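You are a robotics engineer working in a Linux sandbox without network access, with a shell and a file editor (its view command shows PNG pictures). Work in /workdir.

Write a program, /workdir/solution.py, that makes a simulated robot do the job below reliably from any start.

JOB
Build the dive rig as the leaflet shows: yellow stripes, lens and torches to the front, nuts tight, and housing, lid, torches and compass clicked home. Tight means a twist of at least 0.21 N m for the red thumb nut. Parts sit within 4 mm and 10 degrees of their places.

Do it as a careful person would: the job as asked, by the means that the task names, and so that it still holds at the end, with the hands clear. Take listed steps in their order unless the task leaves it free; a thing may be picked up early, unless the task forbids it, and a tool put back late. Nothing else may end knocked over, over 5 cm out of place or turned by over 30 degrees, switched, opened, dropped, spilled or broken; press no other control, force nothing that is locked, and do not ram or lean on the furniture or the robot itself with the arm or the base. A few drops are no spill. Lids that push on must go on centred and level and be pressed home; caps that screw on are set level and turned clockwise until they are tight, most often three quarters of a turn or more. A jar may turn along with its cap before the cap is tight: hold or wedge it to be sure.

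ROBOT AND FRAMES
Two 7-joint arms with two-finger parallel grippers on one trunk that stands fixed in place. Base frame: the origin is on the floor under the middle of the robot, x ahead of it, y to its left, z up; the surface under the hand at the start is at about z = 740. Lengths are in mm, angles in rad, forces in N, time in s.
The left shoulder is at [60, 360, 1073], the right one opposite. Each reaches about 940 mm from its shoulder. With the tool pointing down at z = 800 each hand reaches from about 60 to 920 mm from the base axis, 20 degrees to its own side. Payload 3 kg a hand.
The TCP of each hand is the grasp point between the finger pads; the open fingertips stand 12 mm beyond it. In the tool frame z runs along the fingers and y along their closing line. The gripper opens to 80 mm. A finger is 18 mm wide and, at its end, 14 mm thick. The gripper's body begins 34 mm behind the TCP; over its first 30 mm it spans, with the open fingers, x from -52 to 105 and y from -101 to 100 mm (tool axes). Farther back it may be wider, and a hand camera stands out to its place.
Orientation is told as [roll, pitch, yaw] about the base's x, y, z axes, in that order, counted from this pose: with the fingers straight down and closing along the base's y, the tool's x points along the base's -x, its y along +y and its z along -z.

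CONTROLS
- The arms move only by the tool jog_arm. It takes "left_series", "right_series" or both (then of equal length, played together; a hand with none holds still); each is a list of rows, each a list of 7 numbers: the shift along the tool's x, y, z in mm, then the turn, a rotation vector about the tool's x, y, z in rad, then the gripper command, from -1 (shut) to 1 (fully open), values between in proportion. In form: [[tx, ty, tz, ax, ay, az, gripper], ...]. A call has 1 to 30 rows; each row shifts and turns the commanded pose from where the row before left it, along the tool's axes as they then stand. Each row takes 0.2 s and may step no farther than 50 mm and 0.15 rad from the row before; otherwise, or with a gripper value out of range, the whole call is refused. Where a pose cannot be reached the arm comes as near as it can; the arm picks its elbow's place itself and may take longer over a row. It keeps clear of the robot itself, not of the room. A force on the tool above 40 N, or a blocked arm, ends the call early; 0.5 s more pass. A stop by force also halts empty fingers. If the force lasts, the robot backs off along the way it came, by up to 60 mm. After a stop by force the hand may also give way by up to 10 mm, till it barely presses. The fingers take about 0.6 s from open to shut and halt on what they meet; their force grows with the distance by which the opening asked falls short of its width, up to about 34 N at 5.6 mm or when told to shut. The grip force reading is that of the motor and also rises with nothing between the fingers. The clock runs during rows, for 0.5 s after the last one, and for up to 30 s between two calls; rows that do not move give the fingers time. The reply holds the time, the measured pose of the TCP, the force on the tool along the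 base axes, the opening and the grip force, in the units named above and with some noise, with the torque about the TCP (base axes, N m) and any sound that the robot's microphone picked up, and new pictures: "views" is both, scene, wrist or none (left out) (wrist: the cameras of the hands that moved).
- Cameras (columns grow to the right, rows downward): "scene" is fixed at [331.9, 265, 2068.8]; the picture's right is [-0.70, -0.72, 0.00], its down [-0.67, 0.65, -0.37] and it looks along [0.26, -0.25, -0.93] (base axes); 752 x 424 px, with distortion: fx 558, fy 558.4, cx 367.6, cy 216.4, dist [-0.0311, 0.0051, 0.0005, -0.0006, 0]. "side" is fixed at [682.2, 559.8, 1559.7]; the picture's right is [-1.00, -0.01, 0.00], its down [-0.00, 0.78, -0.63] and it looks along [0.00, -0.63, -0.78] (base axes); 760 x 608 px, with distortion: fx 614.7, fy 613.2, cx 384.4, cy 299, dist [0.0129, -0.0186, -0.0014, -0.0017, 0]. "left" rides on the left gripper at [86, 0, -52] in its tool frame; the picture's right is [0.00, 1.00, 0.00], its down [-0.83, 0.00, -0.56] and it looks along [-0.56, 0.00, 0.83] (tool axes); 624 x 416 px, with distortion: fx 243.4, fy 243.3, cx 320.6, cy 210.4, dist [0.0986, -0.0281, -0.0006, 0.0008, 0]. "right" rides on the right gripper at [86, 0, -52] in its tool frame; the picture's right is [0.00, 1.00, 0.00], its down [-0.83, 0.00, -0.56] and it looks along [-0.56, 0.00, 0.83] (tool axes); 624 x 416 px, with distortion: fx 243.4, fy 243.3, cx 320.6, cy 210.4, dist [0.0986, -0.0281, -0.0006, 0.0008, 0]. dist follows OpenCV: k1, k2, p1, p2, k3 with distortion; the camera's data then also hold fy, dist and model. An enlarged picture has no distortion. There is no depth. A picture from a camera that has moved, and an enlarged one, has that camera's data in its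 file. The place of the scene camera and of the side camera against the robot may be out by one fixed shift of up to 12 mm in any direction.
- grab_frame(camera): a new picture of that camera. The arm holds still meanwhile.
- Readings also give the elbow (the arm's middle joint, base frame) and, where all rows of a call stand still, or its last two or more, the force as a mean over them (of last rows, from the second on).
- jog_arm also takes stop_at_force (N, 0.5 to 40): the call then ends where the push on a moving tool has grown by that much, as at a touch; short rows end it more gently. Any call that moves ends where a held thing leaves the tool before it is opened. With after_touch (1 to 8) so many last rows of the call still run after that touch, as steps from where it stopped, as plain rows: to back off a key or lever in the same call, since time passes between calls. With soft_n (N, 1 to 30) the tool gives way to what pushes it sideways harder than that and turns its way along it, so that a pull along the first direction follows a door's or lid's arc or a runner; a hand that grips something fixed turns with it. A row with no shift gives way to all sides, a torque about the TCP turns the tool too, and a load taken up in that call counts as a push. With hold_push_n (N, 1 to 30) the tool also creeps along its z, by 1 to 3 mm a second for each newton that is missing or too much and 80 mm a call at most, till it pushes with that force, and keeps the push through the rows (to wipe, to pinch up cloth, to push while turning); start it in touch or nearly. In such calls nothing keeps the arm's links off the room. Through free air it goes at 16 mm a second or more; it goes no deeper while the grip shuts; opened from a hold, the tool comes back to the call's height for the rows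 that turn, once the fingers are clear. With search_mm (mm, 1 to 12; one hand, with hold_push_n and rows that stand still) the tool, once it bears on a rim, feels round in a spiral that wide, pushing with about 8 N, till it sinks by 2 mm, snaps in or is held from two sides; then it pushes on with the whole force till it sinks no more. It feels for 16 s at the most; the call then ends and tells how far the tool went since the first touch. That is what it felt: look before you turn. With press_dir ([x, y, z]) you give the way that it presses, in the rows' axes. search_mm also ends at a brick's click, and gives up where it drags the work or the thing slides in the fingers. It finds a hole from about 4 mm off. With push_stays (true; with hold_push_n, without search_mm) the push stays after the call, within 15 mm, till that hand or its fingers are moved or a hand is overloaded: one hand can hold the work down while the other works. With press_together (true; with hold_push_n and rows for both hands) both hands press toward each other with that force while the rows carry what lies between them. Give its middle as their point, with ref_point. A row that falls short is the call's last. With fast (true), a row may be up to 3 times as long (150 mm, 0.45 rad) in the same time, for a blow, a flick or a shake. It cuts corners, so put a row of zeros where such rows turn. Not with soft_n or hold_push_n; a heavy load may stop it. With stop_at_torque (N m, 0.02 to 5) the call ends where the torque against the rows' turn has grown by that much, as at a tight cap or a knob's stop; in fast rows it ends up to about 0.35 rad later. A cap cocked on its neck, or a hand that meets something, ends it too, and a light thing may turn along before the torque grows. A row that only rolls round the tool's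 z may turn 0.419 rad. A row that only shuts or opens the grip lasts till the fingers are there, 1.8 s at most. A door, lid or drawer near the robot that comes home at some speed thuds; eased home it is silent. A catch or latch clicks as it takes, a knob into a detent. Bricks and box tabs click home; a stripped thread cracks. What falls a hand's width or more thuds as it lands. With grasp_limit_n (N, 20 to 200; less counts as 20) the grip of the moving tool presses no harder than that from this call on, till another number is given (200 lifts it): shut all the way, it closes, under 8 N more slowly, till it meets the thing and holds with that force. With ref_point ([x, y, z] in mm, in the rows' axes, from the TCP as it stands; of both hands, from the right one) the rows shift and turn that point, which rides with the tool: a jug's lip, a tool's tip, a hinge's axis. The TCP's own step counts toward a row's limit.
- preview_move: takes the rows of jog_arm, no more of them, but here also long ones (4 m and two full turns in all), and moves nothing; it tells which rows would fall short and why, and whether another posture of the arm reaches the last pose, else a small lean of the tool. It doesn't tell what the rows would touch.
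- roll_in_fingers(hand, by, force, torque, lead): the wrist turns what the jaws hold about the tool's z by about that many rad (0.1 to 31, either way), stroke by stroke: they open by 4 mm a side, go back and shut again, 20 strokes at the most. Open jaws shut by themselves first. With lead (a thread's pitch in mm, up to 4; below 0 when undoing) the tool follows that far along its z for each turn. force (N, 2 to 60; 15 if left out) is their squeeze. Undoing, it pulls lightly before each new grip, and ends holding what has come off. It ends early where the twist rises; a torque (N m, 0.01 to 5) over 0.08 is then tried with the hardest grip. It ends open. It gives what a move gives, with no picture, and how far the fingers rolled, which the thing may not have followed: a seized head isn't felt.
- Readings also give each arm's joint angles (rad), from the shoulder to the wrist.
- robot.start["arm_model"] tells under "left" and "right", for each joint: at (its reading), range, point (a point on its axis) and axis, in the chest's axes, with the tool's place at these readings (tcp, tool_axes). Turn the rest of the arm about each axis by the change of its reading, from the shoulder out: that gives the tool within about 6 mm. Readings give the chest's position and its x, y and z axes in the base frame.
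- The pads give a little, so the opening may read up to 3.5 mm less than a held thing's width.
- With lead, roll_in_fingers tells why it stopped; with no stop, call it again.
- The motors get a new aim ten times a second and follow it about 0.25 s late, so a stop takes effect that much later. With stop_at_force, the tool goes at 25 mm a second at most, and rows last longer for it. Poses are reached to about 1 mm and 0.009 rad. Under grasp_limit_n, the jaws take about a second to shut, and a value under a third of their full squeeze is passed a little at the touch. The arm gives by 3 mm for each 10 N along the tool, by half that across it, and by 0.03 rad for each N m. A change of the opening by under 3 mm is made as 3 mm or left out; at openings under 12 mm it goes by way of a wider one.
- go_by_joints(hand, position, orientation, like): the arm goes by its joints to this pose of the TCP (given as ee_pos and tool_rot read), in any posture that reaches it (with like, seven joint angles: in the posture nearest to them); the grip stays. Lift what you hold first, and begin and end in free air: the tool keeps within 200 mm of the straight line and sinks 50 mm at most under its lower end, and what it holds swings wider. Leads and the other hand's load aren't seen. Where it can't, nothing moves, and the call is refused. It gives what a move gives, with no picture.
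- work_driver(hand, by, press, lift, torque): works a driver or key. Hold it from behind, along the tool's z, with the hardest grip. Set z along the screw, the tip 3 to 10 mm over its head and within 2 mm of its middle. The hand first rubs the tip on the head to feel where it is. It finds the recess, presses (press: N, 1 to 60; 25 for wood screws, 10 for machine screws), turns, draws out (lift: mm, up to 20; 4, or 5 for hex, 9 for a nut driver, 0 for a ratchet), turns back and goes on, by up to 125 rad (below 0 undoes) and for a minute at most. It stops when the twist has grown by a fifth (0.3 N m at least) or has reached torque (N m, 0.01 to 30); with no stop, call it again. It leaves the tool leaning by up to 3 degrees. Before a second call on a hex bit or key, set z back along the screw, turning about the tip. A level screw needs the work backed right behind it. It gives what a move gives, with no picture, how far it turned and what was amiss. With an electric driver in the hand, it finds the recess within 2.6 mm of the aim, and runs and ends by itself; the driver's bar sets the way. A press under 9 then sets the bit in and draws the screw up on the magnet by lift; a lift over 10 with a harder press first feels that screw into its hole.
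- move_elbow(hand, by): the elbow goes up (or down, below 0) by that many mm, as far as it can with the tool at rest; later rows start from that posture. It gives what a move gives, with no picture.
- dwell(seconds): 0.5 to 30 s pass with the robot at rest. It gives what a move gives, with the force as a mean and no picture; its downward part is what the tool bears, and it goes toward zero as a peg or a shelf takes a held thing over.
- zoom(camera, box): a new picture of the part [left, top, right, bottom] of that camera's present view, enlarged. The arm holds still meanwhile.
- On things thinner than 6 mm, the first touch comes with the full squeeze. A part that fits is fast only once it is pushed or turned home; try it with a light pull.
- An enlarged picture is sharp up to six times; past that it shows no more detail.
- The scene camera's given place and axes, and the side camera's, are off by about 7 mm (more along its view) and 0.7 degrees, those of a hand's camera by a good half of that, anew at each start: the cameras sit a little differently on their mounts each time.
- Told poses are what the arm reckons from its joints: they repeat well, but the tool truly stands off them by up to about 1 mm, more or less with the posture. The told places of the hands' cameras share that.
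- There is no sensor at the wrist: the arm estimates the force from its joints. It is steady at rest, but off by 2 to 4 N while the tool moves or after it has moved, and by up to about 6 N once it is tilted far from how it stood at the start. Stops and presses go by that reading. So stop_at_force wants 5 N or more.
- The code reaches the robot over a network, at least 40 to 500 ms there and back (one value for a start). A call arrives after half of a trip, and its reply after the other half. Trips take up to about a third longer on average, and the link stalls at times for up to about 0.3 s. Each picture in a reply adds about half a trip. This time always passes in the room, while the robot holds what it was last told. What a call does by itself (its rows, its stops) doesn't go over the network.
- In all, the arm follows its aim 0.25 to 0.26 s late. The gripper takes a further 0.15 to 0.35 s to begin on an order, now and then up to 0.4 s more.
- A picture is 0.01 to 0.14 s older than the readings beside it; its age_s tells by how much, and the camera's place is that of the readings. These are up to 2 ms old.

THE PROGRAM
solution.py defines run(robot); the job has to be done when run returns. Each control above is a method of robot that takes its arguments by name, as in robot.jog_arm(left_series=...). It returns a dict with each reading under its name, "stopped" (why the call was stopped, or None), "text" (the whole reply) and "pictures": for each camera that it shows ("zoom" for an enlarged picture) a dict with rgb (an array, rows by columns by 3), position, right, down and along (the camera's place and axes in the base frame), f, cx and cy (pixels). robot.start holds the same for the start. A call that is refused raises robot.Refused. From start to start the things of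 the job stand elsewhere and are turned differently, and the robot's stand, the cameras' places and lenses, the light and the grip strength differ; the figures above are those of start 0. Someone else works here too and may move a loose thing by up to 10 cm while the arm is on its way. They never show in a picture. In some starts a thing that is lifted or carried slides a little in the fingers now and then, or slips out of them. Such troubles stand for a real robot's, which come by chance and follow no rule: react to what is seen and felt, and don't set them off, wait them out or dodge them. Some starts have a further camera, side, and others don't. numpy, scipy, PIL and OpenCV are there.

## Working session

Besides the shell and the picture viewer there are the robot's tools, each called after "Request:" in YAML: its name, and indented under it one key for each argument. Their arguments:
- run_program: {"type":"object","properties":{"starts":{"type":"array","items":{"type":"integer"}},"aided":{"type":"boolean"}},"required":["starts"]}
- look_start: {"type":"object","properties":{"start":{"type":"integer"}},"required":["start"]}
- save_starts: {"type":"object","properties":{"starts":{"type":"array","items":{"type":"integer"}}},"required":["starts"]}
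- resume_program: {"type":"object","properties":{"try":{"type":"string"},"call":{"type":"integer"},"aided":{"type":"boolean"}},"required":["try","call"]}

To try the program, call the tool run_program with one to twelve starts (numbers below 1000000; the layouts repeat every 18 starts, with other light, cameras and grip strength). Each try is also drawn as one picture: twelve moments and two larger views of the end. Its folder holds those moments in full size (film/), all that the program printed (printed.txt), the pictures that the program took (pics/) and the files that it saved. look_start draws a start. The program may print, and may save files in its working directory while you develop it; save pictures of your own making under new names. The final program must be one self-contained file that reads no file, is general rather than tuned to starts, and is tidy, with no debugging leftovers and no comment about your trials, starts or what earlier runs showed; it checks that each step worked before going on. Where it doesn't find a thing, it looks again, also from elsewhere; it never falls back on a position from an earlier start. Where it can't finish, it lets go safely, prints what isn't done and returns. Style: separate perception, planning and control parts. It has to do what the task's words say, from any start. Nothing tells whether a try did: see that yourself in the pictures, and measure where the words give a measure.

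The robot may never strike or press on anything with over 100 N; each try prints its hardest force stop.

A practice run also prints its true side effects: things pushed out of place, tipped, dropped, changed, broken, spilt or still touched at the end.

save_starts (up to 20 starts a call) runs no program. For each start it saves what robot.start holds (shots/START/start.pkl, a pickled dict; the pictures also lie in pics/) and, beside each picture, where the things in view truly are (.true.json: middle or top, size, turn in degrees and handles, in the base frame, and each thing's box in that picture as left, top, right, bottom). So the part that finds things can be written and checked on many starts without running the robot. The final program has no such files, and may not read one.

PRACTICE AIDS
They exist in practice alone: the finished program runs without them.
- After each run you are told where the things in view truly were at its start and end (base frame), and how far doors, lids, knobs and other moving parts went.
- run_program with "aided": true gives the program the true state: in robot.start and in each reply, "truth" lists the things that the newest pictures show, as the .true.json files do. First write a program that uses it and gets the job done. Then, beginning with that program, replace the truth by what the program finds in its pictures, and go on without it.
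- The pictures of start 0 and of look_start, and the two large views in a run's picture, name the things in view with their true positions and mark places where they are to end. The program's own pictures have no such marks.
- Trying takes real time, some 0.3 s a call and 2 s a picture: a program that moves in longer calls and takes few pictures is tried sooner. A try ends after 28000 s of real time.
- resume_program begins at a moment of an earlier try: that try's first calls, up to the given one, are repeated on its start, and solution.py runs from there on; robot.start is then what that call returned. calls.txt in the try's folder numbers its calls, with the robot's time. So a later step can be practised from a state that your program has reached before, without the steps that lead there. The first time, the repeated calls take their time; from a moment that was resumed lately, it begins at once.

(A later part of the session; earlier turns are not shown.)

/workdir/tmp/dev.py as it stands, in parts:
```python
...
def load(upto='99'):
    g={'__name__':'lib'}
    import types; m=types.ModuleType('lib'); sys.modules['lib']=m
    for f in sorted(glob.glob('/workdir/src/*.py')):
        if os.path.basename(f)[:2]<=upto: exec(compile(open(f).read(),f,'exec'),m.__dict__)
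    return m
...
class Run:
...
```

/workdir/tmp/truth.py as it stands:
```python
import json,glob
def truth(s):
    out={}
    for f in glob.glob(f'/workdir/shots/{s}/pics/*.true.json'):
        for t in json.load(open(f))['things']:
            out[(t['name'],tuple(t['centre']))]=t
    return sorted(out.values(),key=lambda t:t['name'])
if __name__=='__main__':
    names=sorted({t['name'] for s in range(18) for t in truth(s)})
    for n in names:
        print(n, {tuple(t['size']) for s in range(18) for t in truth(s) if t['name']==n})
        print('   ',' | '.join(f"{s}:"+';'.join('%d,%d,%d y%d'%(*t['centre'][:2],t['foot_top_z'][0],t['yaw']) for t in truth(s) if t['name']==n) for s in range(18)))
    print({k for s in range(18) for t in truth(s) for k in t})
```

```bash
cd /workdir; cat src/60_job.py; cat tmp/hooks.py tmp/build.py tmp/x_once.py
```

```text
# ----------------------------------------------------------------------------
# Control: moving about and looking
# ----------------------------------------------------------------------------

class Workplace:
    """Both arms and the scene that they work in."""
    SURVEY_BOX = [125, 60, 515, 320]

    def __init__(self, robot):
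        self.link = Link(robot)
        self.arms = [Arm(self.link, side) for side in ("left", "right")]
        self.scene = Scene()

    def travel(self, arm, goal):
        """Get the other arm out of the way, and go to the goal or to a safe height above it."""
        for other in self.arms:
            if other is not arm and other.linkage.side * other.tool[1, 3] < 380:
                self.park(other)
        self.cross(arm, goal)

    def cross(self, arm, goal):
        """Rise, and cross over all that is in the way; a load goes slowly and stays low."""
        start, stride, slope = (arm.tool, 28, 0.8) if arm.load else (arm.tool, 45, 0.0)
        course, length = arm.sweep(start, goal, stride)
        marks = np.linspace(0, 1, int(length / 10) + 2)
        heights = np.full(len(marks), TABLE + 200)
        if self.scene.fixtures:
            load = apply(arm.in_hand, arm.load.kind.shape.shell[::3]) if arm.load else np.zeros((0, 3))
            heights = Relief(self.scene, [arm.load]).cruise([course(m) for m in marks], round(arm.width), load)
        if arm.load:
            heights[[0, -1]] = np.maximum(heights[[0, -1]], [start[2, 3], goal[2, 3]])
        heights = (heights - slope * np.maximum(length * np.abs(marks[:, None] - marks) - 25, 0)).max(axis=1)
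        if not arm.load:
            heights = np.maximum(heights, np.interp(marks, [0, 1], [start[2, 3], goal[2, 3]]))
        if heights[0] > start[2, 3] + 2:
            way = arm.line(raised(start, heights[0] - start[2, 3]), stride=stride)
        else:
            way = []
        for share in eased(length, stride):
            T = course(share)
            way.append(raised(T, np.interp(share, marks, heights) - T[2, 3]))
        arm.go(way)
        arm.lift_elbow()

    def park(self, arm):
        home = tool_at(420, arm.linkage.side * 400, TABLE + 320)
        self.cross(arm, home)
        easy = arm.linkage.postures(home[None])[0][0]
        if np.abs(arm.read("joint angles") - easy).max() > 0.8:
            self.link.call("go_by_joints", hand=arm.side, position=home[:3, 3].tolist(),
                           orientation=[0, 0, 0], like=easy.tolist())

    def survey(self):
        """Calibrate the cameras and find the trays and the things."""
        wide, close = [], []
        for arm in self.arms:
            for y in (330, 110):
                self.travel(arm, tool_at(610, arm.linkage.side * y, TABLE + 340, pitch=0.22))
                if arm.mount is CAMERA_MOUNT:
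                    arm.calibrate()
                wide.append(arm.wide_view())
                close.append(arm.zoomed_view(self.SURVEY_BOX))
            if arm.mount is CAMERA_MOUNT:
                raise Trouble(f"the {arm.side} camera does not show the fingers")
        if not self.scene.find_fixtures(wide):
            raise Trouble("the trays were not found")
        self.scene.find(close)
        self.scene.find(wide)

    def search(self, kind):
        """Look from place after place till a loose thing of this kind is known."""
        x = self.scene.bench[0, 3]
        for ahead, y in product((200, 20), (110, -110, 330, -330)):
            if self.scene.named(kind.name):
                return
            arm = self.arms[y < 0]
            self.travel(arm, tool_at(x + ahead, y, TABLE + 270, pitch=0.25))
            arm.set_fingers(WIDEST)
            self.scene.find([arm.wide_view()])
        if not self.scene.named(kind.name):
            raise Trouble(f"no {kind.name} was found")

    def follow_rig(self, views):
        if not self.scene.follow_rig(views) and not self.scene.follow_rig(views, 4):
            raise Trouble("the rig is not where it was")


# ----------------------------------------------------------------------------
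# Control: taking things and setting them down
# ----------------------------------------------------------------------------

class Handler(Workplace):
    """Moves loose things about."""
    HOVER = 70.0

    def take(self, thing, plan):
        """Pick a thing up. Tells whether it was still where the plan has it."""
        arm, before = plan.arm, thing.pose
        self.travel(arm, raised(thing.pose @ plan.pick.tool, self.HOVER))
        if not self.scene.confirm_round([arm.wide_view()], thing):
            self.scene.forget(thing)
            return False
        grip = thing.pose @ plan.pick.tool
        lack = Relief(self.scene, but=[thing]).hand_lack(grip, plan.pick.opening)
        TRACE("take", thing.kind.name, arm.side, bearings(grip).round(2), plan.pick.opening, lack[:, 0].round(1))
        if gap_between(before, thing.pose) > 8 or lack[:, 0].max() > 1.5:
            return False
        arm.set_fingers(plan.pick.opening)
        if not arm.feel(raised(grip, 22)):
            if not self.scene.confirm([arm.wide_view()], thing) or gap_between(grip, thing.pose @ plan.pick.tool) > 5:
                arm.go(arm.line(raised(arm.tool, self.HOVER)))
                return False
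            grip = thing.pose @ plan.pick.tool
            arm.feel(grip, slow=10)
        if gap_between(arm.tool, grip) > 2.5:
            thing.failed.append(grip)
            arm.go(arm.line(raised(arm.tool, self.HOVER)))
            raise Trouble(f"the hand met something on its way to the {thing.kind.name}")
        arm.set_fingers(arm.SHUT)
        TRACE("gripped", arm.width, (arm.tool[:3, 3] - grip[:3, 3]).round(1))
        if not -4.5 < arm.width - plan.grasp.width < 1.5 or arm.width < 1:
            thing.failed.append(grip)
            self.let_go(arm, plan.pick.opening)
            raise Trouble(f"the fingers missed the {thing.kind.name}")
        held = inv(plan.pick.tool)
        held[[0, 2], 3] = (inv(arm.tool) @ thing.pose)[[0, 2], 3]
        arm.load, arm.in_hand, arm.held_width = thing, held, arm.width
        if arm.follow(arm.line(raised(arm.tool, 20), stride=10), rest=0):
            raise Trouble(f"the {thing.kind.name} did not come up with the hand")
        return True

    def let_go(self, arm, opening, rise=HOVER):
        arm.set_fingers(opening)
        arm.load = None
        arm.go(arm.line(raised(arm.tool, rise), stride=25))

    def check_hold(self, arm, views):
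        """See how the thing sits in the fingers."""
        thing = arm.load
        if not arm.holds or not self.scene.follow_held(views, thing, arm.tool):
            raise Trouble(f"the {thing.kind.name} is not in the fingers as it was")
        arm.in_hand = inv(arm.tool) @ thing.pose

    def set_down(self, arm, goal):
        """Stand the held thing on the table."""
        thing = arm.load
        self.travel(arm, raised(goal @ inv(arm.in_hand), 25))
        self.check_hold(arm, [arm.wide_view()])
        arm.feel(raised(goal @ inv(arm.in_hand), 10))
        arm.feel(raised(goal @ inv(arm.in_hand), -3), slow=8)
        TRACE("set down", (thing.pose[:3, 3] - goal[:3, 3]).round(1), arm.push)
        if not arm.holds or thing.pose[2, 3] > goal[2, 3] + 8:
            raise Trouble(f"the {thing.kind.name} did not reach the table")
        self.let_go(arm, arm.width + Planner.LET_GO)
        thing.pose = goal
        if not self.scene.confirm([arm.wide_view()], thing):
            raise Trouble(f"the {thing.kind.name} does not stand where it was put")

    def empty_hand(self, arm):
        """Set aside what the hand holds, or take note that it is gone."""
        thing = arm.load
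        arm.set_fingers(arm.SHUT)
        if not arm.holds:
            arm.load = None
            self.scene.forget(thing)
            self.travel(arm, raised(arm.tool, max(TABLE + 200 - arm.tool[2, 3], 0)))
            arm.set_fingers(WIDEST)
            self.scene.find([arm.wide_view()])
            return
        planner = Planner(self.scene, thing)
        place = cheapest(filter(None, (planner.place_held(arm, inv(arm.in_hand), arm.width, rest)
                                       for rest in planner.resting_places())))
        if not place:
            raise Trouble(f"there is no place to set the {thing.kind.name} down")
        self.set_down(arm, place.goal)

    def clear_round(self, thing):
        """Move the nearest loose neighbour of a thing out of its way."""
        others = [t for t in self.scene.things if not t.mounted and t is not thing]
        for other in sorted(others, key=lambda t: norm(t.middle - thing.middle))[:4]:
            planner = Planner(self.scene, other)
            plan = cheapest(filter(None, (planner.transfer(self.arms, rest) for rest in planner.resting_places())))
            if plan:
                if self.take(other, plan):
                    self.set_down(plan.arm, plan.place.goal)
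                return
        raise Trouble(f"there is no way to take the {thing.kind.name}")

    def fetch(self, kind, goal, slide=0.0, most_tilt=1.1):
        """Take up a thing of this kind in a grasp that can bring it to the goal."""
        for _ in range(8):
            self.search(kind)
            planners = [Planner(self.scene, thing) for thing in self.scene.named(kind.name)]
            plans = [(p.transfer(self.arms, goal, slide, most_tilt), p.thing) for p in planners]
            direct = any(plan for plan, _ in plans)
            if not direct:
                plans = [(p.by_way_of_table(self.arms, goal, slide, most_tilt), p.thing) for p in planners]
            plans = [(plan, thing) for plan, thing in plans if plan]
            if not plans:
                self.clear_round(planners[0].thing)
                continue
            plan, thing = min(plans, key=lambda pair: pair[0].cost)
            TRACE("plan", kind.name, direct, round(plan.cost, 1), plan.place.drop)
            if self.take(thing, plan):
                if direct:
                    return plan
                self.set_down(plan.arm, plan.place.goal)
        raise Trouble(f"the {kind.name} could not be taken")


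# ----------------------------------------------------------------------------
# Control: putting the parts on the rig
# ----------------------------------------------------------------------------

class Insertion:
    """A held part on its way into its seat."""

    def __init__(self, work, plan, step):
        self.work, self.scene, self.step = work, work.scene, step
        self.arm, self.part = plan.arm, plan.arm.load
        self.carrier = self.scene.named(step.carrier, mounted=True)[0]
        self.local = inv(self.carrier.pose) @ plan.place.goal
        self.drop = plan.place.drop

    @property
    def seat(self):
        return self.carrier.pose @ self.local

    def above(self, height):
        """The tool's pose when the part is that high over its seat."""
        return raised(self.seat, height) @ inv(self.arm.in_hand)

    @property
    def height(self):
        return self.arm.tool[2, 3] - self.above(0)[2, 3]

    def sight_past(self):
        """See the rig from before and behind it, past a part that hides it from straight above."""
        arm, bench, views = self.arm, self.scene.bench, []
        for side in (1, -1):
            self.work.travel(arm, shifted(self.above(self.step.entry + 25), side * 105 * bench[:3, 1]))
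            for view in (arm.wide_view(), arm.view_of(apply(self.carrier.pose, self.carrier.kind.shape.edge))):
                view.blockers.append(self.part.body)
                views.append(view)
        self.work.follow_rig(views)

    def sight(self):
        """See both the held part and the rig in the same pictures."""
        arm, edge = self.arm, self.part.kind.shape.edge
        views = [arm.wide_view(),
                 arm.view_of(np.r_[apply(self.part.pose, edge), apply(raised(self.seat, self.step.entry), edge)])]
        self.work.check_hold(arm, views)
        if not self.step.hides_rig:
            self.work.follow_rig(views)
        if self.carrier.kind.name != "base":
            self.scene.follow_carrier(views, self.carrier)

    def line_up(self):
        """Bring the part to just over where it enters, and see that the hand can follow it down."""
        arm, entry = self.arm, self.step.entry
        if self.step.hides_rig:
            self.sight_past()
        self.work.travel(arm, self.above(entry + 15))
        for _ in range(4):
            self.sight()
            miss = norm((self.part.pose[:3, 3] - self.seat[:3, 3])[:2])
            TRACE("miss", (self.above(0)[:2, 3] - arm.tool[:2, 3]).round(2), turn_between(arm.tool, self.above(0)).round(3), self.height)
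            if self.height < entry + 10 and miss < 1.2 and norm(turn_between(arm.tool, self.above(0))) < 0.025:
                break
            if miss > 3 and self.height > entry + 10:
                arm.go(arm.line(self.above(self.height)))
            arm.feel(self.above(entry + 6))
        place = Planner(self.scene, self.part, closest=0).place_held(
            arm, inv(arm.in_hand), arm.width, self.seat, self.step.slide)
        TRACE("drop", self.drop, place and place.drop)
        if not place or norm(turn_between(place.goal, self.seat)) > 0.01:
            raise Trouble(f"the {self.step.part} has slid too far in the fingers")
        self.drop = place.drop
        arm.feel(self.above(entry + 3))

    def lower(self):
        """Lower the part in. Tells whether it went as far as it should."""
        arm, step = self.arm, self.step
        free, clicks = arm.push, self.work.link.clicks
        if not arm.feel(self.above(step.entry - 4), slow=7):
            arm.feel(self.above(self.drop if self.drop > 1.5 else -2), slow=6)
        TRACE("inserted", round(self.height, 1), arm.read("ft_force"), free)
        if not arm.holds:
            raise Trouble(f"the {step.part} slipped out of the fingers")
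        if self.height > max(self.drop, step.thread) + 3.2:
            return False
        for force in (30, 36) if step.clicks else ():
            arm.press(force, free)
            if self.work.link.clicks > clicks:
                return True
        return not step.clicks

    def carry_out(self):
        """Put the part in and let go of it."""
        for _ in range(3):
            self.line_up()
            if self.lower():
                self.arm.set_fingers(self.arm.width + Planner.LET_GO)
                self.arm.load, self.part.pose = None, raised(self.seat, self.step.thread)
                return
            self.arm.feel(self.above(self.step.entry + 15))
        raise Trouble(f"the {self.step.part} does not go in")


class Builder(Handler):
    """Builds the rig step by step, with one arm at a time."""
    NUT_HOLD = 18.5
    LEAD = 1.25

    def __init__(self, robot):
        super().__init__(robot)
        self.done = {}

    def place_base(self):
        plan = self.fetch(KINDS["base"], self.scene.bench)
        base = plan.arm.load
        self.set_down(plan.arm, plan.place.goal)
        base.mounted = True

    def seat(self, step):
        return self.scene.named(step.carrier, mounted=True)[0].pose @ step.seat

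    def stroke(self, arm, seat, opening, push, angle, stride, torque):
        """Take a new hold on a nut and turn it. Tells whether its twist stopped the turn."""
        def centre():
            return tool_at(*seat[:2, 3], seat[2, 3] + self.NUT_HOLD, bearings(arm.tool)[3])

        arm.set_fingers(36)
        if gap_between(arm.tool, centre()) > 10 and arm.feel(centre(), slow=10):
            raise Trouble("the fingers do not get round the nut")
        arm.follow([centre()], rest=0)
        room = arm.linkage.high[6] - 0.35 - arm.read("joint angles")[6]
        if room < angle:
            arm.roll(room - angle)
            arm.follow([centre()], rest=0)
        arm.set_fingers(opening)
        if not 25 < arm.width < 32:
            raise Trouble("the nut is not between the fingers")
        arm.follow([raised(arm.tool, -push)], rest=0)
        stopped = arm.roll(angle, stride, stop_at_torque=torque)
        TRACE("stroke", angle, arm.read("wrist_torque"), arm.read("ft_force"), arm.width)
        return bool(stopped)

    def screw(self, arm, nut, seat):
        """Spin a nut down its post with a light grip, and tighten it with the hardest."""
        def tighten():
            return self.stroke(arm, seat, arm.SHUT, 4, 0.8, 0.05, 0.38)

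        expected = (nut.pose[2, 3] - seat[2, 3]) / self.LEAD * 2 * pi
        for left in np.arange(expected, -30, -5):
            stopped = self.stroke(arm, seat, 28, 1, 5, 0.41, 0.45 if left > 13 else 0.25)
            nut.pose = raised(seat, max(left - 5, 0) * self.LEAD / (2 * pi))
            if (stopped or left < 0) and tighten() and tighten():
                arm.set_fingers(40)
                return
        raise Trouble("the nut does not get tight")

    def inspect(self, arm, part, step):
        """Rise from a part that has been put in, and see that it is home."""
        def home(T):
            return T is not None and gap_between(T, self.seat(step)) < 3 and lean(T) < 0.1

        arm.go(arm.line(raised(arm.tool, 45), stride=25))
        views = [arm.wide_view(), arm.view_of(apply(part.pose, part.kind.shape.edge))]
        seen = self.scene.over_seat(views, part, self.seat(step), step.entry)
        if not home(seen) and self.scene.follow_rig(views):
            seen = self.scene.over_seat(views, part, self.seat(step), step.entry)
        if seen is None:
            self.scene.forget(part)
            raise Trouble(f"the {step.part} is not at its seat")
        part.pose = seen
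        if not home(seen):
            raise Trouble(f"the {step.part} is not home")
        part.pose, part.mounted = self.seat(step), True

    def mount(self, step):
        there = [thing for thing in self.scene.named(step.part) if not step.clicks and lean(thing.pose) < 0.15
                 and gap_between(thing.pose, raised(self.seat(step), step.thread / 2)) < 3 + step.thread / 2]
        if there:
            part, arm = there[0], self.arms[bool(there[0].middle[1] < 0)]
            self.travel(arm, tool_at(*part.middle + 50 * UP))
        else:
            plan = self.fetch(KINDS[step.part], self.seat(step), step.slide, 0.05 if step.thread else 1.1)
            part, arm = plan.arm.load, plan.arm
            Insertion(self, plan, step).carry_out()
        if step.thread:
            self.screw(arm, part, self.seat(step))
        self.inspect(arm, part, step)

    def persist(self, action, *arguments):
        """Try an action till it works, with empty hands each time."""
        for tries_left in range(4, -1, -1):
            try:
                for arm in self.arms:
                    if arm.load:
                        self.empty_hand(arm)
                return action(*arguments)
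            except Trouble as trouble:
                TRACE("TROUBLE", trouble)
                CHECKPOINT(self, None)
                if not tries_left:
                    raise

    def build(self):
        if not self.scene.fixtures:
            self.persist(self.survey)
        CHECKPOINT(self, "base")
        if not self.scene.named("base", mounted=True):
            self.persist(self.place_base)
        for number, step in enumerate(STEPS):
            if number not in self.done:
                CHECKPOINT(self, f"{number}_{step.part}")
                self.persist(self.mount, step)
                self.done[number] = True
        CHECKPOINT(self, "end")
        for arm in self.arms:
            self.park(arm)


def run(robot):
    Builder(robot).build()


# ---- development hooks ----
import pickle, time, traceback, os
np.set_printoptions(precision=3, suppress=True, linewidth=200)
_LOG = []; _OUT = []; _T0 = time.process_time()
def _fmt(a):
    if isinstance(a, Fit):
        p = '' if a.pose is None else ' @%.1f,%.1f,%.1f y%.1f l%.2f' % (*a.pose[:3, 3], np.degrees(heading(a.pose)), lean(a.pose))
        return '#%d ' % getattr(a, 'number', -1) + 'e%.2f c%.2f n%d in%.1f x=%s%s' % (a.edges, a.colours, a.count, a.in_picture, ','.join('%.3g' % round(v, 3 if abs(v) < .095 else 2) for v in a.x), p)
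    return '%.2f' % a if isinstance(a, float) else str(a)
def TRACE(*a):
    _OUT.append('[%d] ' % len(_LOG) + ' '.join(map(_fmt, a)))
_KNOWN = ('t:', 'left_', 'right_', 'chest ', 'left joints', 'right joints')
class _Rec:
    def __init__(s, robot): s._r = robot; s.start = robot.start; s.Refused = robot.Refused
    def __getattr__(s, name):
        def call(**k):
            r = getattr(s._r, name)(**k)
            _LOG.append((name, k, dict(r)))
            if name not in ('zoom', 'grab_frame'):
                extra = [l for l in r['text'].split('\n') if l.strip() and not l.startswith(_KNOWN + ('stops so far', 'stopped in'))]
                if extra or r['stopped']: TRACE('   !', name, r.get('t'), (r['stopped'] or '')[:110], '|', ' / '.join(extra)[:330])
            return r
        return call
_FITS = []
_view_init, _fit_pose = View.__init__, fit_pose
def _vi(self, *a, **k): _view_init(self, *a, **k); self.number = len(_LOG) - 1
View.__init__ = _vi
def _names(bodies): return [(next((n for n, k in KINDS.items() if k.__dict__.get('shape') is s), None), T) for s, T in bodies]
def fit_pose(views, bodies, sigma, others=(), frame=None, **o):
    r = _fit_pose(views, bodies, sigma, others, frame, **o); r.number = len(_FITS)
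    _FITS.append(dict(views=[(v.number, v.pose, v.grey) for v in views], bodies=_names(bodies), others=_names(others), sigma=sigma, frame=frame, pose=r.pose, score=r.score))
    return r
def _state(b):
    return dict(fix=[(t.kind.name, t.pose) for t in b.scene.fixtures], things=[(t.kind.name, t.pose, t.mounted) for t in b.scene.things],
                arms=[(a.mount, a.grey, a.asked) for a in b.arms], loads=[(b.scene.things.index(a.load), a.in_hand, a.held_width) if a.load in b.scene.things else None for a in b.arms], done={k: (b.scene.things.index(v) if v in b.scene.things else True) for k, v in b.done.items()}, start=_START[0], calls=len(_LOG) + _OFFSET[0])
def _restore(b, st):
    b.scene.fixtures = [Thing(KINDS[n], T) for n, T in st['fix']]; b.scene.things = [Thing(KINDS[n], T, m) for n, T, m in st['things']]
    for a, (m, g, k) in zip(b.arms, st['arms']): a.mount, a.grey, a.asked = m, g, k
    for a, l in zip(b.arms, st.get('loads', ())):
        if l: a.load, a.in_hand, a.held_width = b.scene.things[l[0]], l[1], l[2]
    b.done = {k: (v if v is True else b.scene.things[v]) for k, v in st['done'].items()}
_STATES = {}; _START = []; _OFFSET = [0]
def CHECKPOINT(b, name):
    name = name or 'T%d' % len(_LOG); _STATES[name] = _state(b); TRACE('=====', name, 't=%s' % b.link.reading['t'], 'cpu %.0f' % (time.process_time() - _T0))
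    if name == STOP: raise SystemExit
def run(robot):
    robot = _Rec(robot); st = pickle.loads(RESUME) if RESUME else None
    if st: robot.start = {**st['start'], **robot.start}; _OFFSET[0] = st['calls']
    _START.append({k: v for k, v in robot.start.items() if k not in ('pictures', 'truth')})
    try:
        b = Builder(robot)
        if st: _restore(b, st)
        b.build()
    except SystemExit: pass
    except Trouble as e: _OUT.append('GAVE UP %s' % e); print(_OUT[-1])
    except BaseException: _OUT.append(traceback.format_exc()[-1200:]); print(_OUT[-1][-200:])
    finally:
        open('trace.txt', 'w').write('\n'.join(_OUT) + '\n'); pickle.dump(_STATES, open('states.pkl', 'wb'))
        for n, k, r in _LOG:
            for p in r['pictures'].values(): p['rgb'] = cv2.imencode('.jpg', np.asarray(p['rgb']), [1, 97])[1]
        pickle.dump((_START[0], _LOG, _FITS), open('log.pkl', 'wb')); print('calls', len(_LOG), 't', b.link.reading['t'], 'cpu %.0f' % (time.process_time() - _T0))
"""python tmp/build.py [stop=NAME] [resume=RUN:NAME] | final"""
import glob,sys,pickle,re
src=''.join(open(f).read() for f in sorted(glob.glob('/workdir/src/*.py')))
o=dict(a.split('=') for a in sys.argv[1:] if '=' in a)
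if 'final' in sys.argv:
    src=re.sub(r'(?m)^ *(TRACE|CHECKPOINT)\(.*\n','',src)
else:
    st=None
    if 'resume' in o:
        d,n=o['resume'].split(':'); s=pickle.load(open(f'/workdir/runs/{d}/states.pkl','rb'))[n]; st=pickle.dumps(s); print('resume at call',s['calls'])
    src+=open('/workdir/tmp/hooks.py').read()+(open('/workdir/tmp/'+o['extra']).read() if 'extra' in o else '')+f'STOP={o.get("stop")!r}\nRESUME={st!r}\n'
compile(src,'solution.py','exec'); open('/workdir/solution.py','w').write(src)
def _search(self, kind):
    if self.scene.named(kind.name): return
    x = self.scene.bench[0, 3]
    for ahead, y in product((200, 20), (110, -110, 330, -330)):
        if self.scene.named(kind.name): return
        arm = self.arms[y < 0]; self.travel(arm, tool_at(x + ahead, y, TABLE + 270, pitch=0.25)); arm.set_fingers(WIDEST); self.scene.find([arm.wide_view()])
    if not self.scene.named(kind.name): TRACE('LOST', kind.name); raise SystemExit
Workplace.search = _search
def _clear(self, thing): TRACE('NO PLAN', thing.kind.name, thing.pose[:3, 3]); raise SystemExit
Handler.clear_round = _clear
```

```bash
cd /workdir; cat tmp/dev.py tmp/t27.py tmp/x_drops.py tmp/t19.py tmp/tr.sh tmp/v.py; ls runs | tr '\n' ' '; df -h /workdir | tail -1
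```

```text
import glob,pickle,sys,json,os
def load(upto='99'):
    g={'__name__':'lib'}
    import types; m=types.ModuleType('lib'); sys.modules['lib']=m
    for f in sorted(glob.glob('/workdir/src/*.py')):
        if os.path.basename(f)[:2]<=upto: exec(compile(open(f).read(),f,'exec'),m.__dict__)
    return m
lib=load()
lib.TRACE=lib.CHECKPOINT=lambda *a:None
from lib import *
def overlay(view,items,scale=2,others=(),crop=None,col=(0,255,0)):
    im=cv2.resize(view.rgb[:,:,::-1],None,fx=scale,fy=scale,interpolation=cv2.INTER_CUBIC).copy()
    C=inv(view.pose); alluv=[]
    for k,(sh,T) in enumerate(items):
        s=Sighting(view,sh,C@T,[(a,C@b) for j,(a,b) in enumerate(items) if j!=k]+[(a,C@b) for a,b in list(others)+view.blockers],most=3000)
        for u in (s.uv+0.5)*scale-0.5: cv2.circle(im,(int(u[0]*16),int(u[1]*16)),12,col,-1,cv2.LINE_AA,4)
    return im[::-1,::-1].copy()
def sheet(ims,out,cols=2,labels=None):
    h=max(i.shape[0] for i in ims); w=max(i.shape[1] for i in ims); rows=(len(ims)+cols-1)//cols
    M=np.zeros((rows*h,cols*w,3),np.uint8)
    for k,i in enumerate(ims):
        r,c=divmod(k,cols); M[r*h:r*h+i.shape[0],c*w:c*w+i.shape[1]]=i
        if labels: cv2.putText(M,str(labels[k]),(c*w+3,r*h+16),0,0.55,(0,255,255),1,cv2.LINE_AA)
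    cv2.imwrite(out,M)
def ring_report(views,shape,T,others=(),reach=12,width=3.0,minn=25):
    """fit each ring's radius, height, and (x,y) offsets, core"""
    acc={}
    for v in views:
        C=inv(v.pose); s=Sighting(v,shape,C@T,[(a,C@b) for a,b in others],most=6000)
        if len(s.uv)<3: continue
        s.scan(reach); tag=shape.tag[s.index]
        for key in {tuple(t) for t in tag}:
            m=(tag==key).all(1); sol=shape.solids[key[0]]; Rm=sol.at[:3,:3]
            t=shape.tangent[s.index[m]]; out=np.cross(t,Rm[:,2])
            if key[1]<0: out=unit(shape.left[s.index[m]]+shape.right[s.index[m]])
            ol=out@Rm; P=s.points[m]
            dirs=[out,np.tile(Rm[:,2],(m.sum(),1)),np.sign(ol[:,:1])*(abs(ol[:,:1])>.05)*Rm[:,0],np.sign(ol[:,1:2])*(abs(ol[:,1:2])>.05)*Rm[:,1],np.tile(Rm[:,0],(m.sum(),1)),np.tile(Rm[:,1],(m.sum(),1))]
            J=np.column_stack([((v.pixels(apply(C@T,P+.01*d))-s.uv[m])*s.across[m]).sum(1)/.01 for d in dirs])
            acc.setdefault(key,[]).append((J,s.steps[m],s.strength[m]))
    for key in sorted(acc):
        J,st,w0=(np.concatenate(c) for c in zip(*acc[key])); sol=shape.solids[key[0]]
        if len(J)<minn: continue
        rect=max(sol.core)>0
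        sg=np.array([1e-3 if rect else 1,1,1 if rect else 1e-3,1 if rect else 1e-3,1,1]); x=np.zeros(6)
        for wd in [width]*6+[width*.6]*5+[1.2]*5+[.8]*6:
            off=st-(J@x)[:,None]; w=w0*np.exp(-.5*(off/wd)**2); tt=w.sum(1); o=(w*off).sum(1)/(tt+1e-9); ww=tt/(tt+.15)
            H=J.T@(J*ww[:,None])+np.diag(3/sg**2); x=x+np.linalg.solve(H,J.T@(ww*o)-3*x/sg**2)
        pr=sol.profile[key[1]] if key[1]>=0 else (0,0)
        size='half %.2f %.2f'%(sol.core[0]+pr[0]+x[2],sol.core[1]+pr[0]+x[3]) if rect else 'r %.2f'%(pr[0]+x[0])
        print('  solid %d ring %2d %-14s -> %s z %.2f off %.2f %.2f  n=%d agree %.2f'%(*key,tuple(pr),size,pr[1]+x[1],x[4],x[5],len(J),ww.mean()/.85))
from truth import truth
def meas(r,h): return pose(*r[h+'_ee_pos'],*r[h+'_tool_rot'][::-1])@TOOL_DOWN
@lru_cache(None)
def run8():
    S,C,B=pickle.load(open('/workdir/tmp/ba.pkl','rb')); out={}
    for n,h,p,r in pickle.load(open('/workdir/runs/008_start0/log.pkl','rb')):
        if h+'_ee_pos' not in r: continue
        v=View(p,meas(r,h)@CAMERA_MOUNT@twist(C['010_start0',h][:6]),np.array({'left':[185,187,178.],'right':[135,140,138.]}[h])); v.hand=h; v.name=n; out.setdefault(n.rsplit('_',1)[0],[]).append(v)
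    return out
def crop(view,items,size=310,margin=1.15,draw=True,centre=None,half=None,gamma=.7):
    sh,T=items[0]; C=inv(view.pose)
    uv=view.pixels(apply(C@T,sh.edge)); uv=uv[view.inside(uv)]
    c=(uv.min(0)+uv.max(0))/2; h=(uv.max(0)-uv.min(0)).max()/2*margin; k=size/2/h
    M=np.array([[-k,0,size/2+k*c[0]],[0,-k,size/2+k*c[1]]]); im=cv2.warpAffine((255*(view.rgb[:,:,::-1]/255.)**gamma).astype(np.uint8),M,(size,size),flags=cv2.INTER_CUBIC)
    if draw:
      for j,(sh,T) in enumerate(items):
        s=Sighting(view,sh,C@T,[(a,C@b) for i,(a,b) in enumerate(items) if i!=j]+[(a,C@b) for a,b in view.blockers],most=3000)
        for u in s.uv@M[:,:2].T+M[:,2]: cv2.circle(im,(int(u[0]*16),int(u[1]*16)),12,(0,255,0),-1,cv2.LINE_AA,4)
    return im
def survey_views(s):
    S,C,B=pickle.load(open('/workdir/tmp/ba.pkl','rb')); d='010_start0' if s==0 else f'011_start{s}'; out={}
    L=pickle.load(open(f'/workdir/runs/{d}/log.pkl','rb')); grey={}
    for n,h,p,r in L:
        if n[:4]=='wide': grey.setdefault(h,[]).append(p['rgb'][20:110,200:420].reshape(-1,3))
    for n,h,p,r in L:
        if n[:4] in('wide','zoom'):
            v=View(p,meas(r,h)@CAMERA_MOUNT@twist(C[d,h][:6]),np.median(np.concatenate(grey[h]),axis=0)); v.hand=h; v.tool=meas(r,h); out[n,h]=v
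    return out
def ortho(v,z,x0,x1,y0,y1,k=1.0):
    X,Y=np.meshgrid(np.arange(x1,x0,-1/k),np.arange(y1,y0,-1/k),indexing='ij'); uv=v.project(np.stack([X,Y,X*0+z],-1)).astype(np.float32)
    im=cv2.remap(v.rgb[:,:,::-1].copy(),uv[...,0],uv[...,1],cv2.INTER_CUBIC)
    for x in range(int(np.ceil(x0/50))*50,x1,50): cv2.line(im,(0,int((x1-x)*k)),(6,int((x1-x)*k)),(0,255,255)); cv2.putText(im,str(x),(8,int((x1-x)*k)+4),0,.35,(0,255,255))
    for y in range(int(np.ceil(y0/50))*50,y1,50): cv2.line(im,(int((y1-y)*k),0),(int((y1-y)*k),6),(0,255,255)); cv2.putText(im,str(y),(int((y1-y)*k)-10,16),0,.35,(0,255,255))
    return im
KEY={'rig base':'base','trim weight':'weight','hand grip':'grip','rig camera':'camera','filter':'filter','top bar':'bar','float':'float','rig housing':'housing','housing lid':'lid','thumb nut':'nut','torch':'torch'}
def true_poses(s):
    out=[]
    for t in truth(s):
        k=[v for n,v in KEY.items() if n in t['name']][0]; T=pose(*t['centre'][:2],t['foot_top_z'][0],np.radians(t['yaw']))
        out.append((k,T@pose(y=4.5) if k=='housing' else T))
    return out
def with_fingers(V):
    for v in V.values(): v.blockers=[(finger_shape(80),v.tool)]
    return V
class Run:
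    def __init__(s,name):
        s.dir=glob.glob(f'/workdir/runs/{name}*')[0]; s.start,s.log,s.fits=pickle.load(open(s.dir+'/log.pkl','rb'))
    def reading(s,n):
        return next(r for _,_,r in s.log[n::-1] if 'left_ee_pos' in r)
    def view(s,n,place=None,grey=None):
        name,k,r=s.log[n]; p=dict(next(iter(r['pictures'].values()))); p['rgb']=cv2.imdecode(p['rgb'],1); h=k['camera']; rd=s.reading(n)
        v=View(p,place if place is not None else meas(rd,h)@CAMERA_MOUNT,grey); v.tool=meas(rd,h); v.blockers=[(finger_shape(round(rd[h+'_width'])),v.tool)]; return v
    def fit(s,k):
        f=dict(s.fits[k]); f['views']=[s.view(*v) for v in f['views']]
        for key in('bodies','others'): f[key]=[(KINDS[n].shape,T) for n,T in f[key] if n]
        return f
    def show(s,k,scale=1):
        f=s.fit(k); M=f['pose']@inv(f['bodies'][0][1])
        return [overlay(v,[(a,M@T) for a,T in f['bodies']],scale,f['others']) for v in f['views']]
    def calls(s,a,b,h=None):
        for n in range(a-1,min(b,len(s.log))):
            name,k,r=s.log[n]
            if 'left_ee_pos' not in r: continue
            hh=h or k.get('hand') or ('left' if 'left_series' in k else 'right'); rows=np.array(k.get(hh+'_series',[[0]*7]))
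            print(n+1,name[:4],hh[0],len(rows),rows[:,:3].sum(0).round(1),k.get('stop_at_force',''),'t',r['t'],r[hh+'_ee_pos'],r[hh+'_tool_rot'],'F',r[hh+'_ft_force'],'M',r[hh+'_wrist_torque'],'w',r[hh+'_width'],'STOP' if r['stopped'] else '')
from dev import *
R=Run('018_start2')
for k in (5,7,188):
    f=R.fit(k); v=f['views'][0]; sh=f['bodies'][0][0]; T=f['pose']
    s=Sighting(v,sh,inv(v.pose)@T); print(s.colour_matches().round(2).tolist())
    uv=v.project(apply(T,sh.surface[(sh.colour==YELLOW)&(sh.normal[:,2]>.5)])); hsv=v.lookup(cv2.cvtColor(v.balanced,cv2.COLOR_RGB2HSV),uv); print(np.percentile(hsv,[10,50,90],axis=0).round(2).T.tolist())
ims=[];labs=[]
for s in (4,6,7,8):
    R=Run(f'019_start{s}'); D,fx=pickle.load(open(R.dir+'/drops.pkl','rb'))
    for i,d in enumerate(D):
        v=R.view(*d['views'][0]); r=KINDS[d['name']].shape.radius*1.25; uv=v.project(d['spot'][None])[0]; k=v.focal[0]*r/norm(d['spot']-v.pose[:3,3])
        M=np.array([[-78/k,0,78+78/k*uv[0]],[0,-78/k,78+78/k*uv[1]]]); ims.append(cv2.warpAffine(v.rgb[:,:,::-1],M,(156,156),flags=cv2.INTER_AREA)); labs.append(f'{s}.{i} {d["name"]}')
sheet(ims,'m1.png',9,labs)
_KEY={'rig base':'base','trim weight':'weight','hand grip':'grip','rig camera':'camera','filter':'filter','top bar':'bar','float':'float','rig housing':'housing','housing lid':'lid','thumb nut':'nut','torch':'torch'}
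def _build(b):
    rng = np.random.default_rng(int(abs(b.link.reading['left_ee_pos'][0] * 100 + b.link.reading['right_ee_pos'][2] * 10)))
    b.persist(b.survey); b.persist(b.place_base); out = []; x0 = b.scene.bench[0, 3]
    slots = {s: [(x0 + dx, s * y) for y, dx in ((390, 30), (300, -20), (215, 40), (190, -40), (90, 55), (30, 0), (300, 70), (390, -40))] for s in (1, -1)}
    for name in 'camera lid housing filter grip weight grip weight compass nut float torch nut float torch bar'.split():
        try:
            kind = KINDS[name]; plans = []
            for t in b.scene.named(name):
                side = np.sign(t.pose[1, 3]); 
                if not slots[side]: side = -side
                x, y = slots[side][0]
                for yaw in (0, pi / 2, pi, -pi / 2):
                    p = Planner(b.scene, t).transfer(b.arms, pose(x, y, TABLE + 150, yaw + rng.uniform(-.6, .6)))
                    if p: plans.append((p.cost, p, t, side))
            if not plans: continue
            _, p, t, side = min(plans, key=lambda a: a[0]); arm = p.arm
            if not b.take(t, p): continue
            x, y = slots[side].pop(0); natural = rng.random() < 0.45
            T = p.place.goal @ inv(arm.in_hand); c = bearings(T)
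            c[2] = max(T[2, 3] - 150 + rng.uniform(70, 150), TABLE + (200 if abs(y) < 250 else 150))
            if not natural: c[4] = rng.choice([-1, 1]) * rng.uniform(.5, .95); c[5] = rng.uniform(-.3, .3)
            b.travel(arm, tool_at(*c[:3], c[3])); arm.follow(arm.line(tool_at(*c)))
            d = rng.uniform(0, 2 * pi); v = inv(arm.tool)[:3, :3] @ np.array([np.cos(d), np.sin(d), 0]) * (22 if natural else 8)
            arm.follow([arm.tool @ pose(*(-v * k)) for k in (1, 2, 3)])
            g = min(arm.width + 10, 80) / 40 - 1
            b.link.call('jog_arm', **{arm.side + '_series': [[*v, 0, 0, 0, g]] * 5})
            arm.load = None; arm.set_fingers(80); b.scene.forget(t)
            def eye(px, py): return tool_at(np.clip(px - 10, 380, 800), py, TABLE + 230, pitch=0.25)
            b.travel(arm, eye(x + 40, y)); wide = arm.wide_view(); tr = _LOG[-1][2].get('truth') or []
            tr = tr['things'] if isinstance(tr, dict) else tr
            cand = [np.array(q['centre'], float) for q in tr if any(n in q['name'] and k == name for n, k in _KEY.items()) and not any(norm(np.array(q['centre']) - o['spot']) < 4 for o in out)]
            spot = min(cand, key=lambda q: norm(q[:2] - [x, y])) if cand else np.array([x, y, TABLE + 10])
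            r = kind.shape.radius + (25 if cand else 80); vs = []
            for dx, dy in ((0, 90), (0, -90), (110, 0)):
                b.travel(arm, eye(spot[0] + dx, spot[1] + dy))
                vs.append(arm.view_of(spot + r * np.r_[np.eye(3), -np.eye(3)]))
            out.append(dict(name=name, natural=natural, at=(x, y), spot=spot, wide=(wide.number, wide.pose, wide.grey), views=[(w.number, w.pose, w.grey) for w in vs], known=[(t.kind.name, t.pose, t.mounted) for t in b.scene.things]))
            TRACE('drop', name, natural, (round(x), round(y)), spot)
            pickle.dump((out, [(t.kind.name, t.pose) for t in b.scene.fixtures]), open('drops.pkl', 'wb'))
        except Trouble as e:
            TRACE('TROUBLE', name, e)
            for a in b.arms:
                if a.load: b.scene.forget(a.load); a.load = None; a.set_fingers(80)
Builder.build = _build
from dev import *
import time,types
st=pickle.load(open('/workdir/shots/0/start.pkl','rb'))
chest=np.eye(4); chest[:3,:3]=np.array(st['chest axes']).T; chest[:3,3]=st['chest position']
arms=[types.SimpleNamespace(side=h,linkage=Linkage(st['arm_model'][h],chest)) for h in ('left','right')]
def scene_of(s):
    F,Tn=pickle.load(open(f'/workdir/tmp/scene{s}.pkl','rb')); sc=Scene(); sc.fixtures=[Thing(KINDS[n],T) for n,T in F]
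    sc.things=[Thing(KINDS[n],T) for n,T in Tn if n in('compass','bar')]
    sc.things+=[Thing(KINDS[n],T) for n,T in true_poses(s) if n!='bar' or not sc.named('bar')]
    return sc
def show(name,p,t):
    if not p: return name[:4]+' NONE'
    b=bearings(t.pose@p.pick.tool); c=bearings(p.place.goal@p.pick.tool)
    return '%s %s c%.1f(%.1f,%.1f,%.1f) p%.2f'%(name[:4],p.arm.side[0],p.cost,p.grasp.fouling,p.pick.cost,p.place.cost,c[4])+(' d%.0f'%p.place.drop if p.place.drop else '')
if __name__=='__main__':
  for s in map(int,sys.argv[1:]):
    sc=scene_of(s); t0=time.time(); base=sc.named('base')[0]; out=[]
    goal=pose(sc.fixtures[0].pose[0,3]-250,0,740,-pi/2); p=Planner(sc,base).transfer(arms,goal); out.append(show('base',p,base)); base.pose=goal; base.mounted=True
    for step in STEPS:
        goal=sc.named(step.carrier,True)[0].pose@step.seat
        ps=[(Planner(sc,t).transfer(arms,goal,step.slide,0.05 if step.screws else 1.1),t) for t in sc.named(step.part)]
        p,t=min(ps,key=lambda a:a[0].cost if a[0] else 99); out.append(show(step.part,p,t)); t.pose=goal; t.mounted=True
    print(s,'%.0fs'%(time.time()-t0),' | '.join(out))
#!/bin/bash
# tr.sh RUN [from-pattern] [to-pattern]
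sed -n "/${2:-.}/,/${3:-ZZZ}/p" /workdir/runs/$1*/trace.txt | grep -v "confirm\|^   *[~^Fsr]" | sed 's/ @.*//; s/stopped in row.*|/STOP |/' | cut -c1-${W:-150}
"""v.py RUN fits... -> m1.png ; v.py RUN c A B ; v.py RUN p calls..."""
from dev import *
R=Run(sys.argv[1]); a=sys.argv[2:]
if a[0]=='c': R.calls(int(a[1]),int(a[2]))
elif a[0]=='p': sheet([R.view(int(n)-1).rgb[::-1,::-1,::-1] for n in a[1:]],'/workdir/tmp/m1.png',2,a[1:])
else:
    ims=[(im,k) for k in a for im in R.show(int(k))]; sheet([i for i,k in ims],'/workdir/tmp/m1.png',2,[k for i,k in ims])
002_start0 003_start0 004_start0 005_start0 006_start0 007_start0 008_start0 010_start0 011_start1 011_start11 011_start12 011_start14 011_start16 011_start17 011_start2 011_start4 011_start8 011_start9 012_start0 013_start0 014_start0 015_start0 016_start0 017_start0 018_start1 018_start2 018_start3 018_start5 019_start4 019_start6 019_start7 019_start8 020_start1 020_start10 020_start11 020_start12 020_start13 020_start15 020_start5 020_start9 /dev/vda        252G  2.9G   79G   4% /
```

```bash
cd /workdir/tmp; python t27.py >/dev/null; python - <<'E'
from dev import *
for s in (4,6,7,8):
    R=Run(f'019_start{s}'); D,fx=pickle.load(open(R.dir+'/drops.pkl','rb')); print(s,[(i,d['name'],d['spot'].round().tolist()) for i,d in enumerate(D)])
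E
```

```text
4 [(0, 'camera', [408.0, 468.0, 753.0]), (1, 'lid', [361.0, 146.0, 748.0]), (2, 'filter', [-383.0, 236.0, 2.0]), (3, 'grip', [142.0, 189.0, 60.0]), (4, 'weight', [477.0, 90.0, 750.0]), (5, 'grip', [422.0, 30.0, 750.0]), (6, 'compass', [452.0, -390.0, 750.0]), (7, 'nut', [402.0, -300.0, 750.0]), (8, 'float', [462.0, -215.0, 750.0]), (9, 'torch', [382.0, -190.0, 750.0]), (10, 'nut', [477.0, -90.0, 750.0]), (11, 'torch', [422.0, -30.0, 750.0])]
6 [(0, 'camera', [534.0, 411.0, 762.0]), (1, 'lid', [440.0, 339.0, 748.0]), (2, 'housing', [504.0, 234.0, 764.0]), (3, 'filter', [460.0, 158.0, 742.0]), (4, 'grip', [549.0, 82.0, 761.0]), (5, 'weight', [475.0, 56.0, 763.0]), (6, 'grip', [682.0, 292.0, 758.0]), (7, 'weight', [432.0, 357.0, 746.0]), (8, 'compass', [511.0, -390.0, 750.0]), (9, 'nut', [415.0, -299.0, 755.0]), (10, 'float', [359.0, -164.0, 757.0]), (11, 'torch', [525.0, -173.0, 755.0]), (12, 'float', [555.0, 75.0, 757.0]), (13, 'torch', [359.0, -94.0, 755.0]), (14, 'bar', [547.0, -325.0, 774.0])]
7 [(0, 'camera', [465.0, 449.0, 753.0]), (1, 'lid', [458.0, 360.0, 748.0]), (2, 'housing', [262.0, 36.0, 764.0]), (3, 'filter', [403.0, 184.0, 760.0]), (4, 'grip', [535.0, 110.0, 754.0]), (5, 'weight', [431.0, 61.0, 762.0]), (6, 'grip', [584.0, 313.0, 758.0]), (7, 'nut', [472.0, -327.0, 748.0]), (8, 'float', [435.0, -182.0, 762.0]), (9, 'torch', [311.0, -45.0, 755.0]), (10, 'bar', [432.0, -55.0, 776.0])]
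8 [(0, 'camera', [414.0, 386.0, 762.0]), (1, 'lid', [359.0, 321.0, 748.0]), (2, 'filter', [443.0, 209.0, 742.0]), (3, 'grip', [356.0, 188.0, 782.0]), (4, 'weight', [515.0, 67.0, 751.0]), (5, 'grip', [326.0, -69.0, 754.0]), (6, 'compass', [453.0, -390.0, 750.0]), (7, 'nut', [451.0, -315.0, 748.0]), (8, 'float', [568.0, -219.0, 757.0]), (9, 'torch', [361.0, -196.0, 768.0]), (10, 'nut', [417.0, -69.0, 760.0]), (11, 'float', [550.0, -19.0, 757.0]), (12, 'torch', [499.0, -329.0, 771.0]), (13, 'bar', [337.0, -371.0, 757.0])]
```

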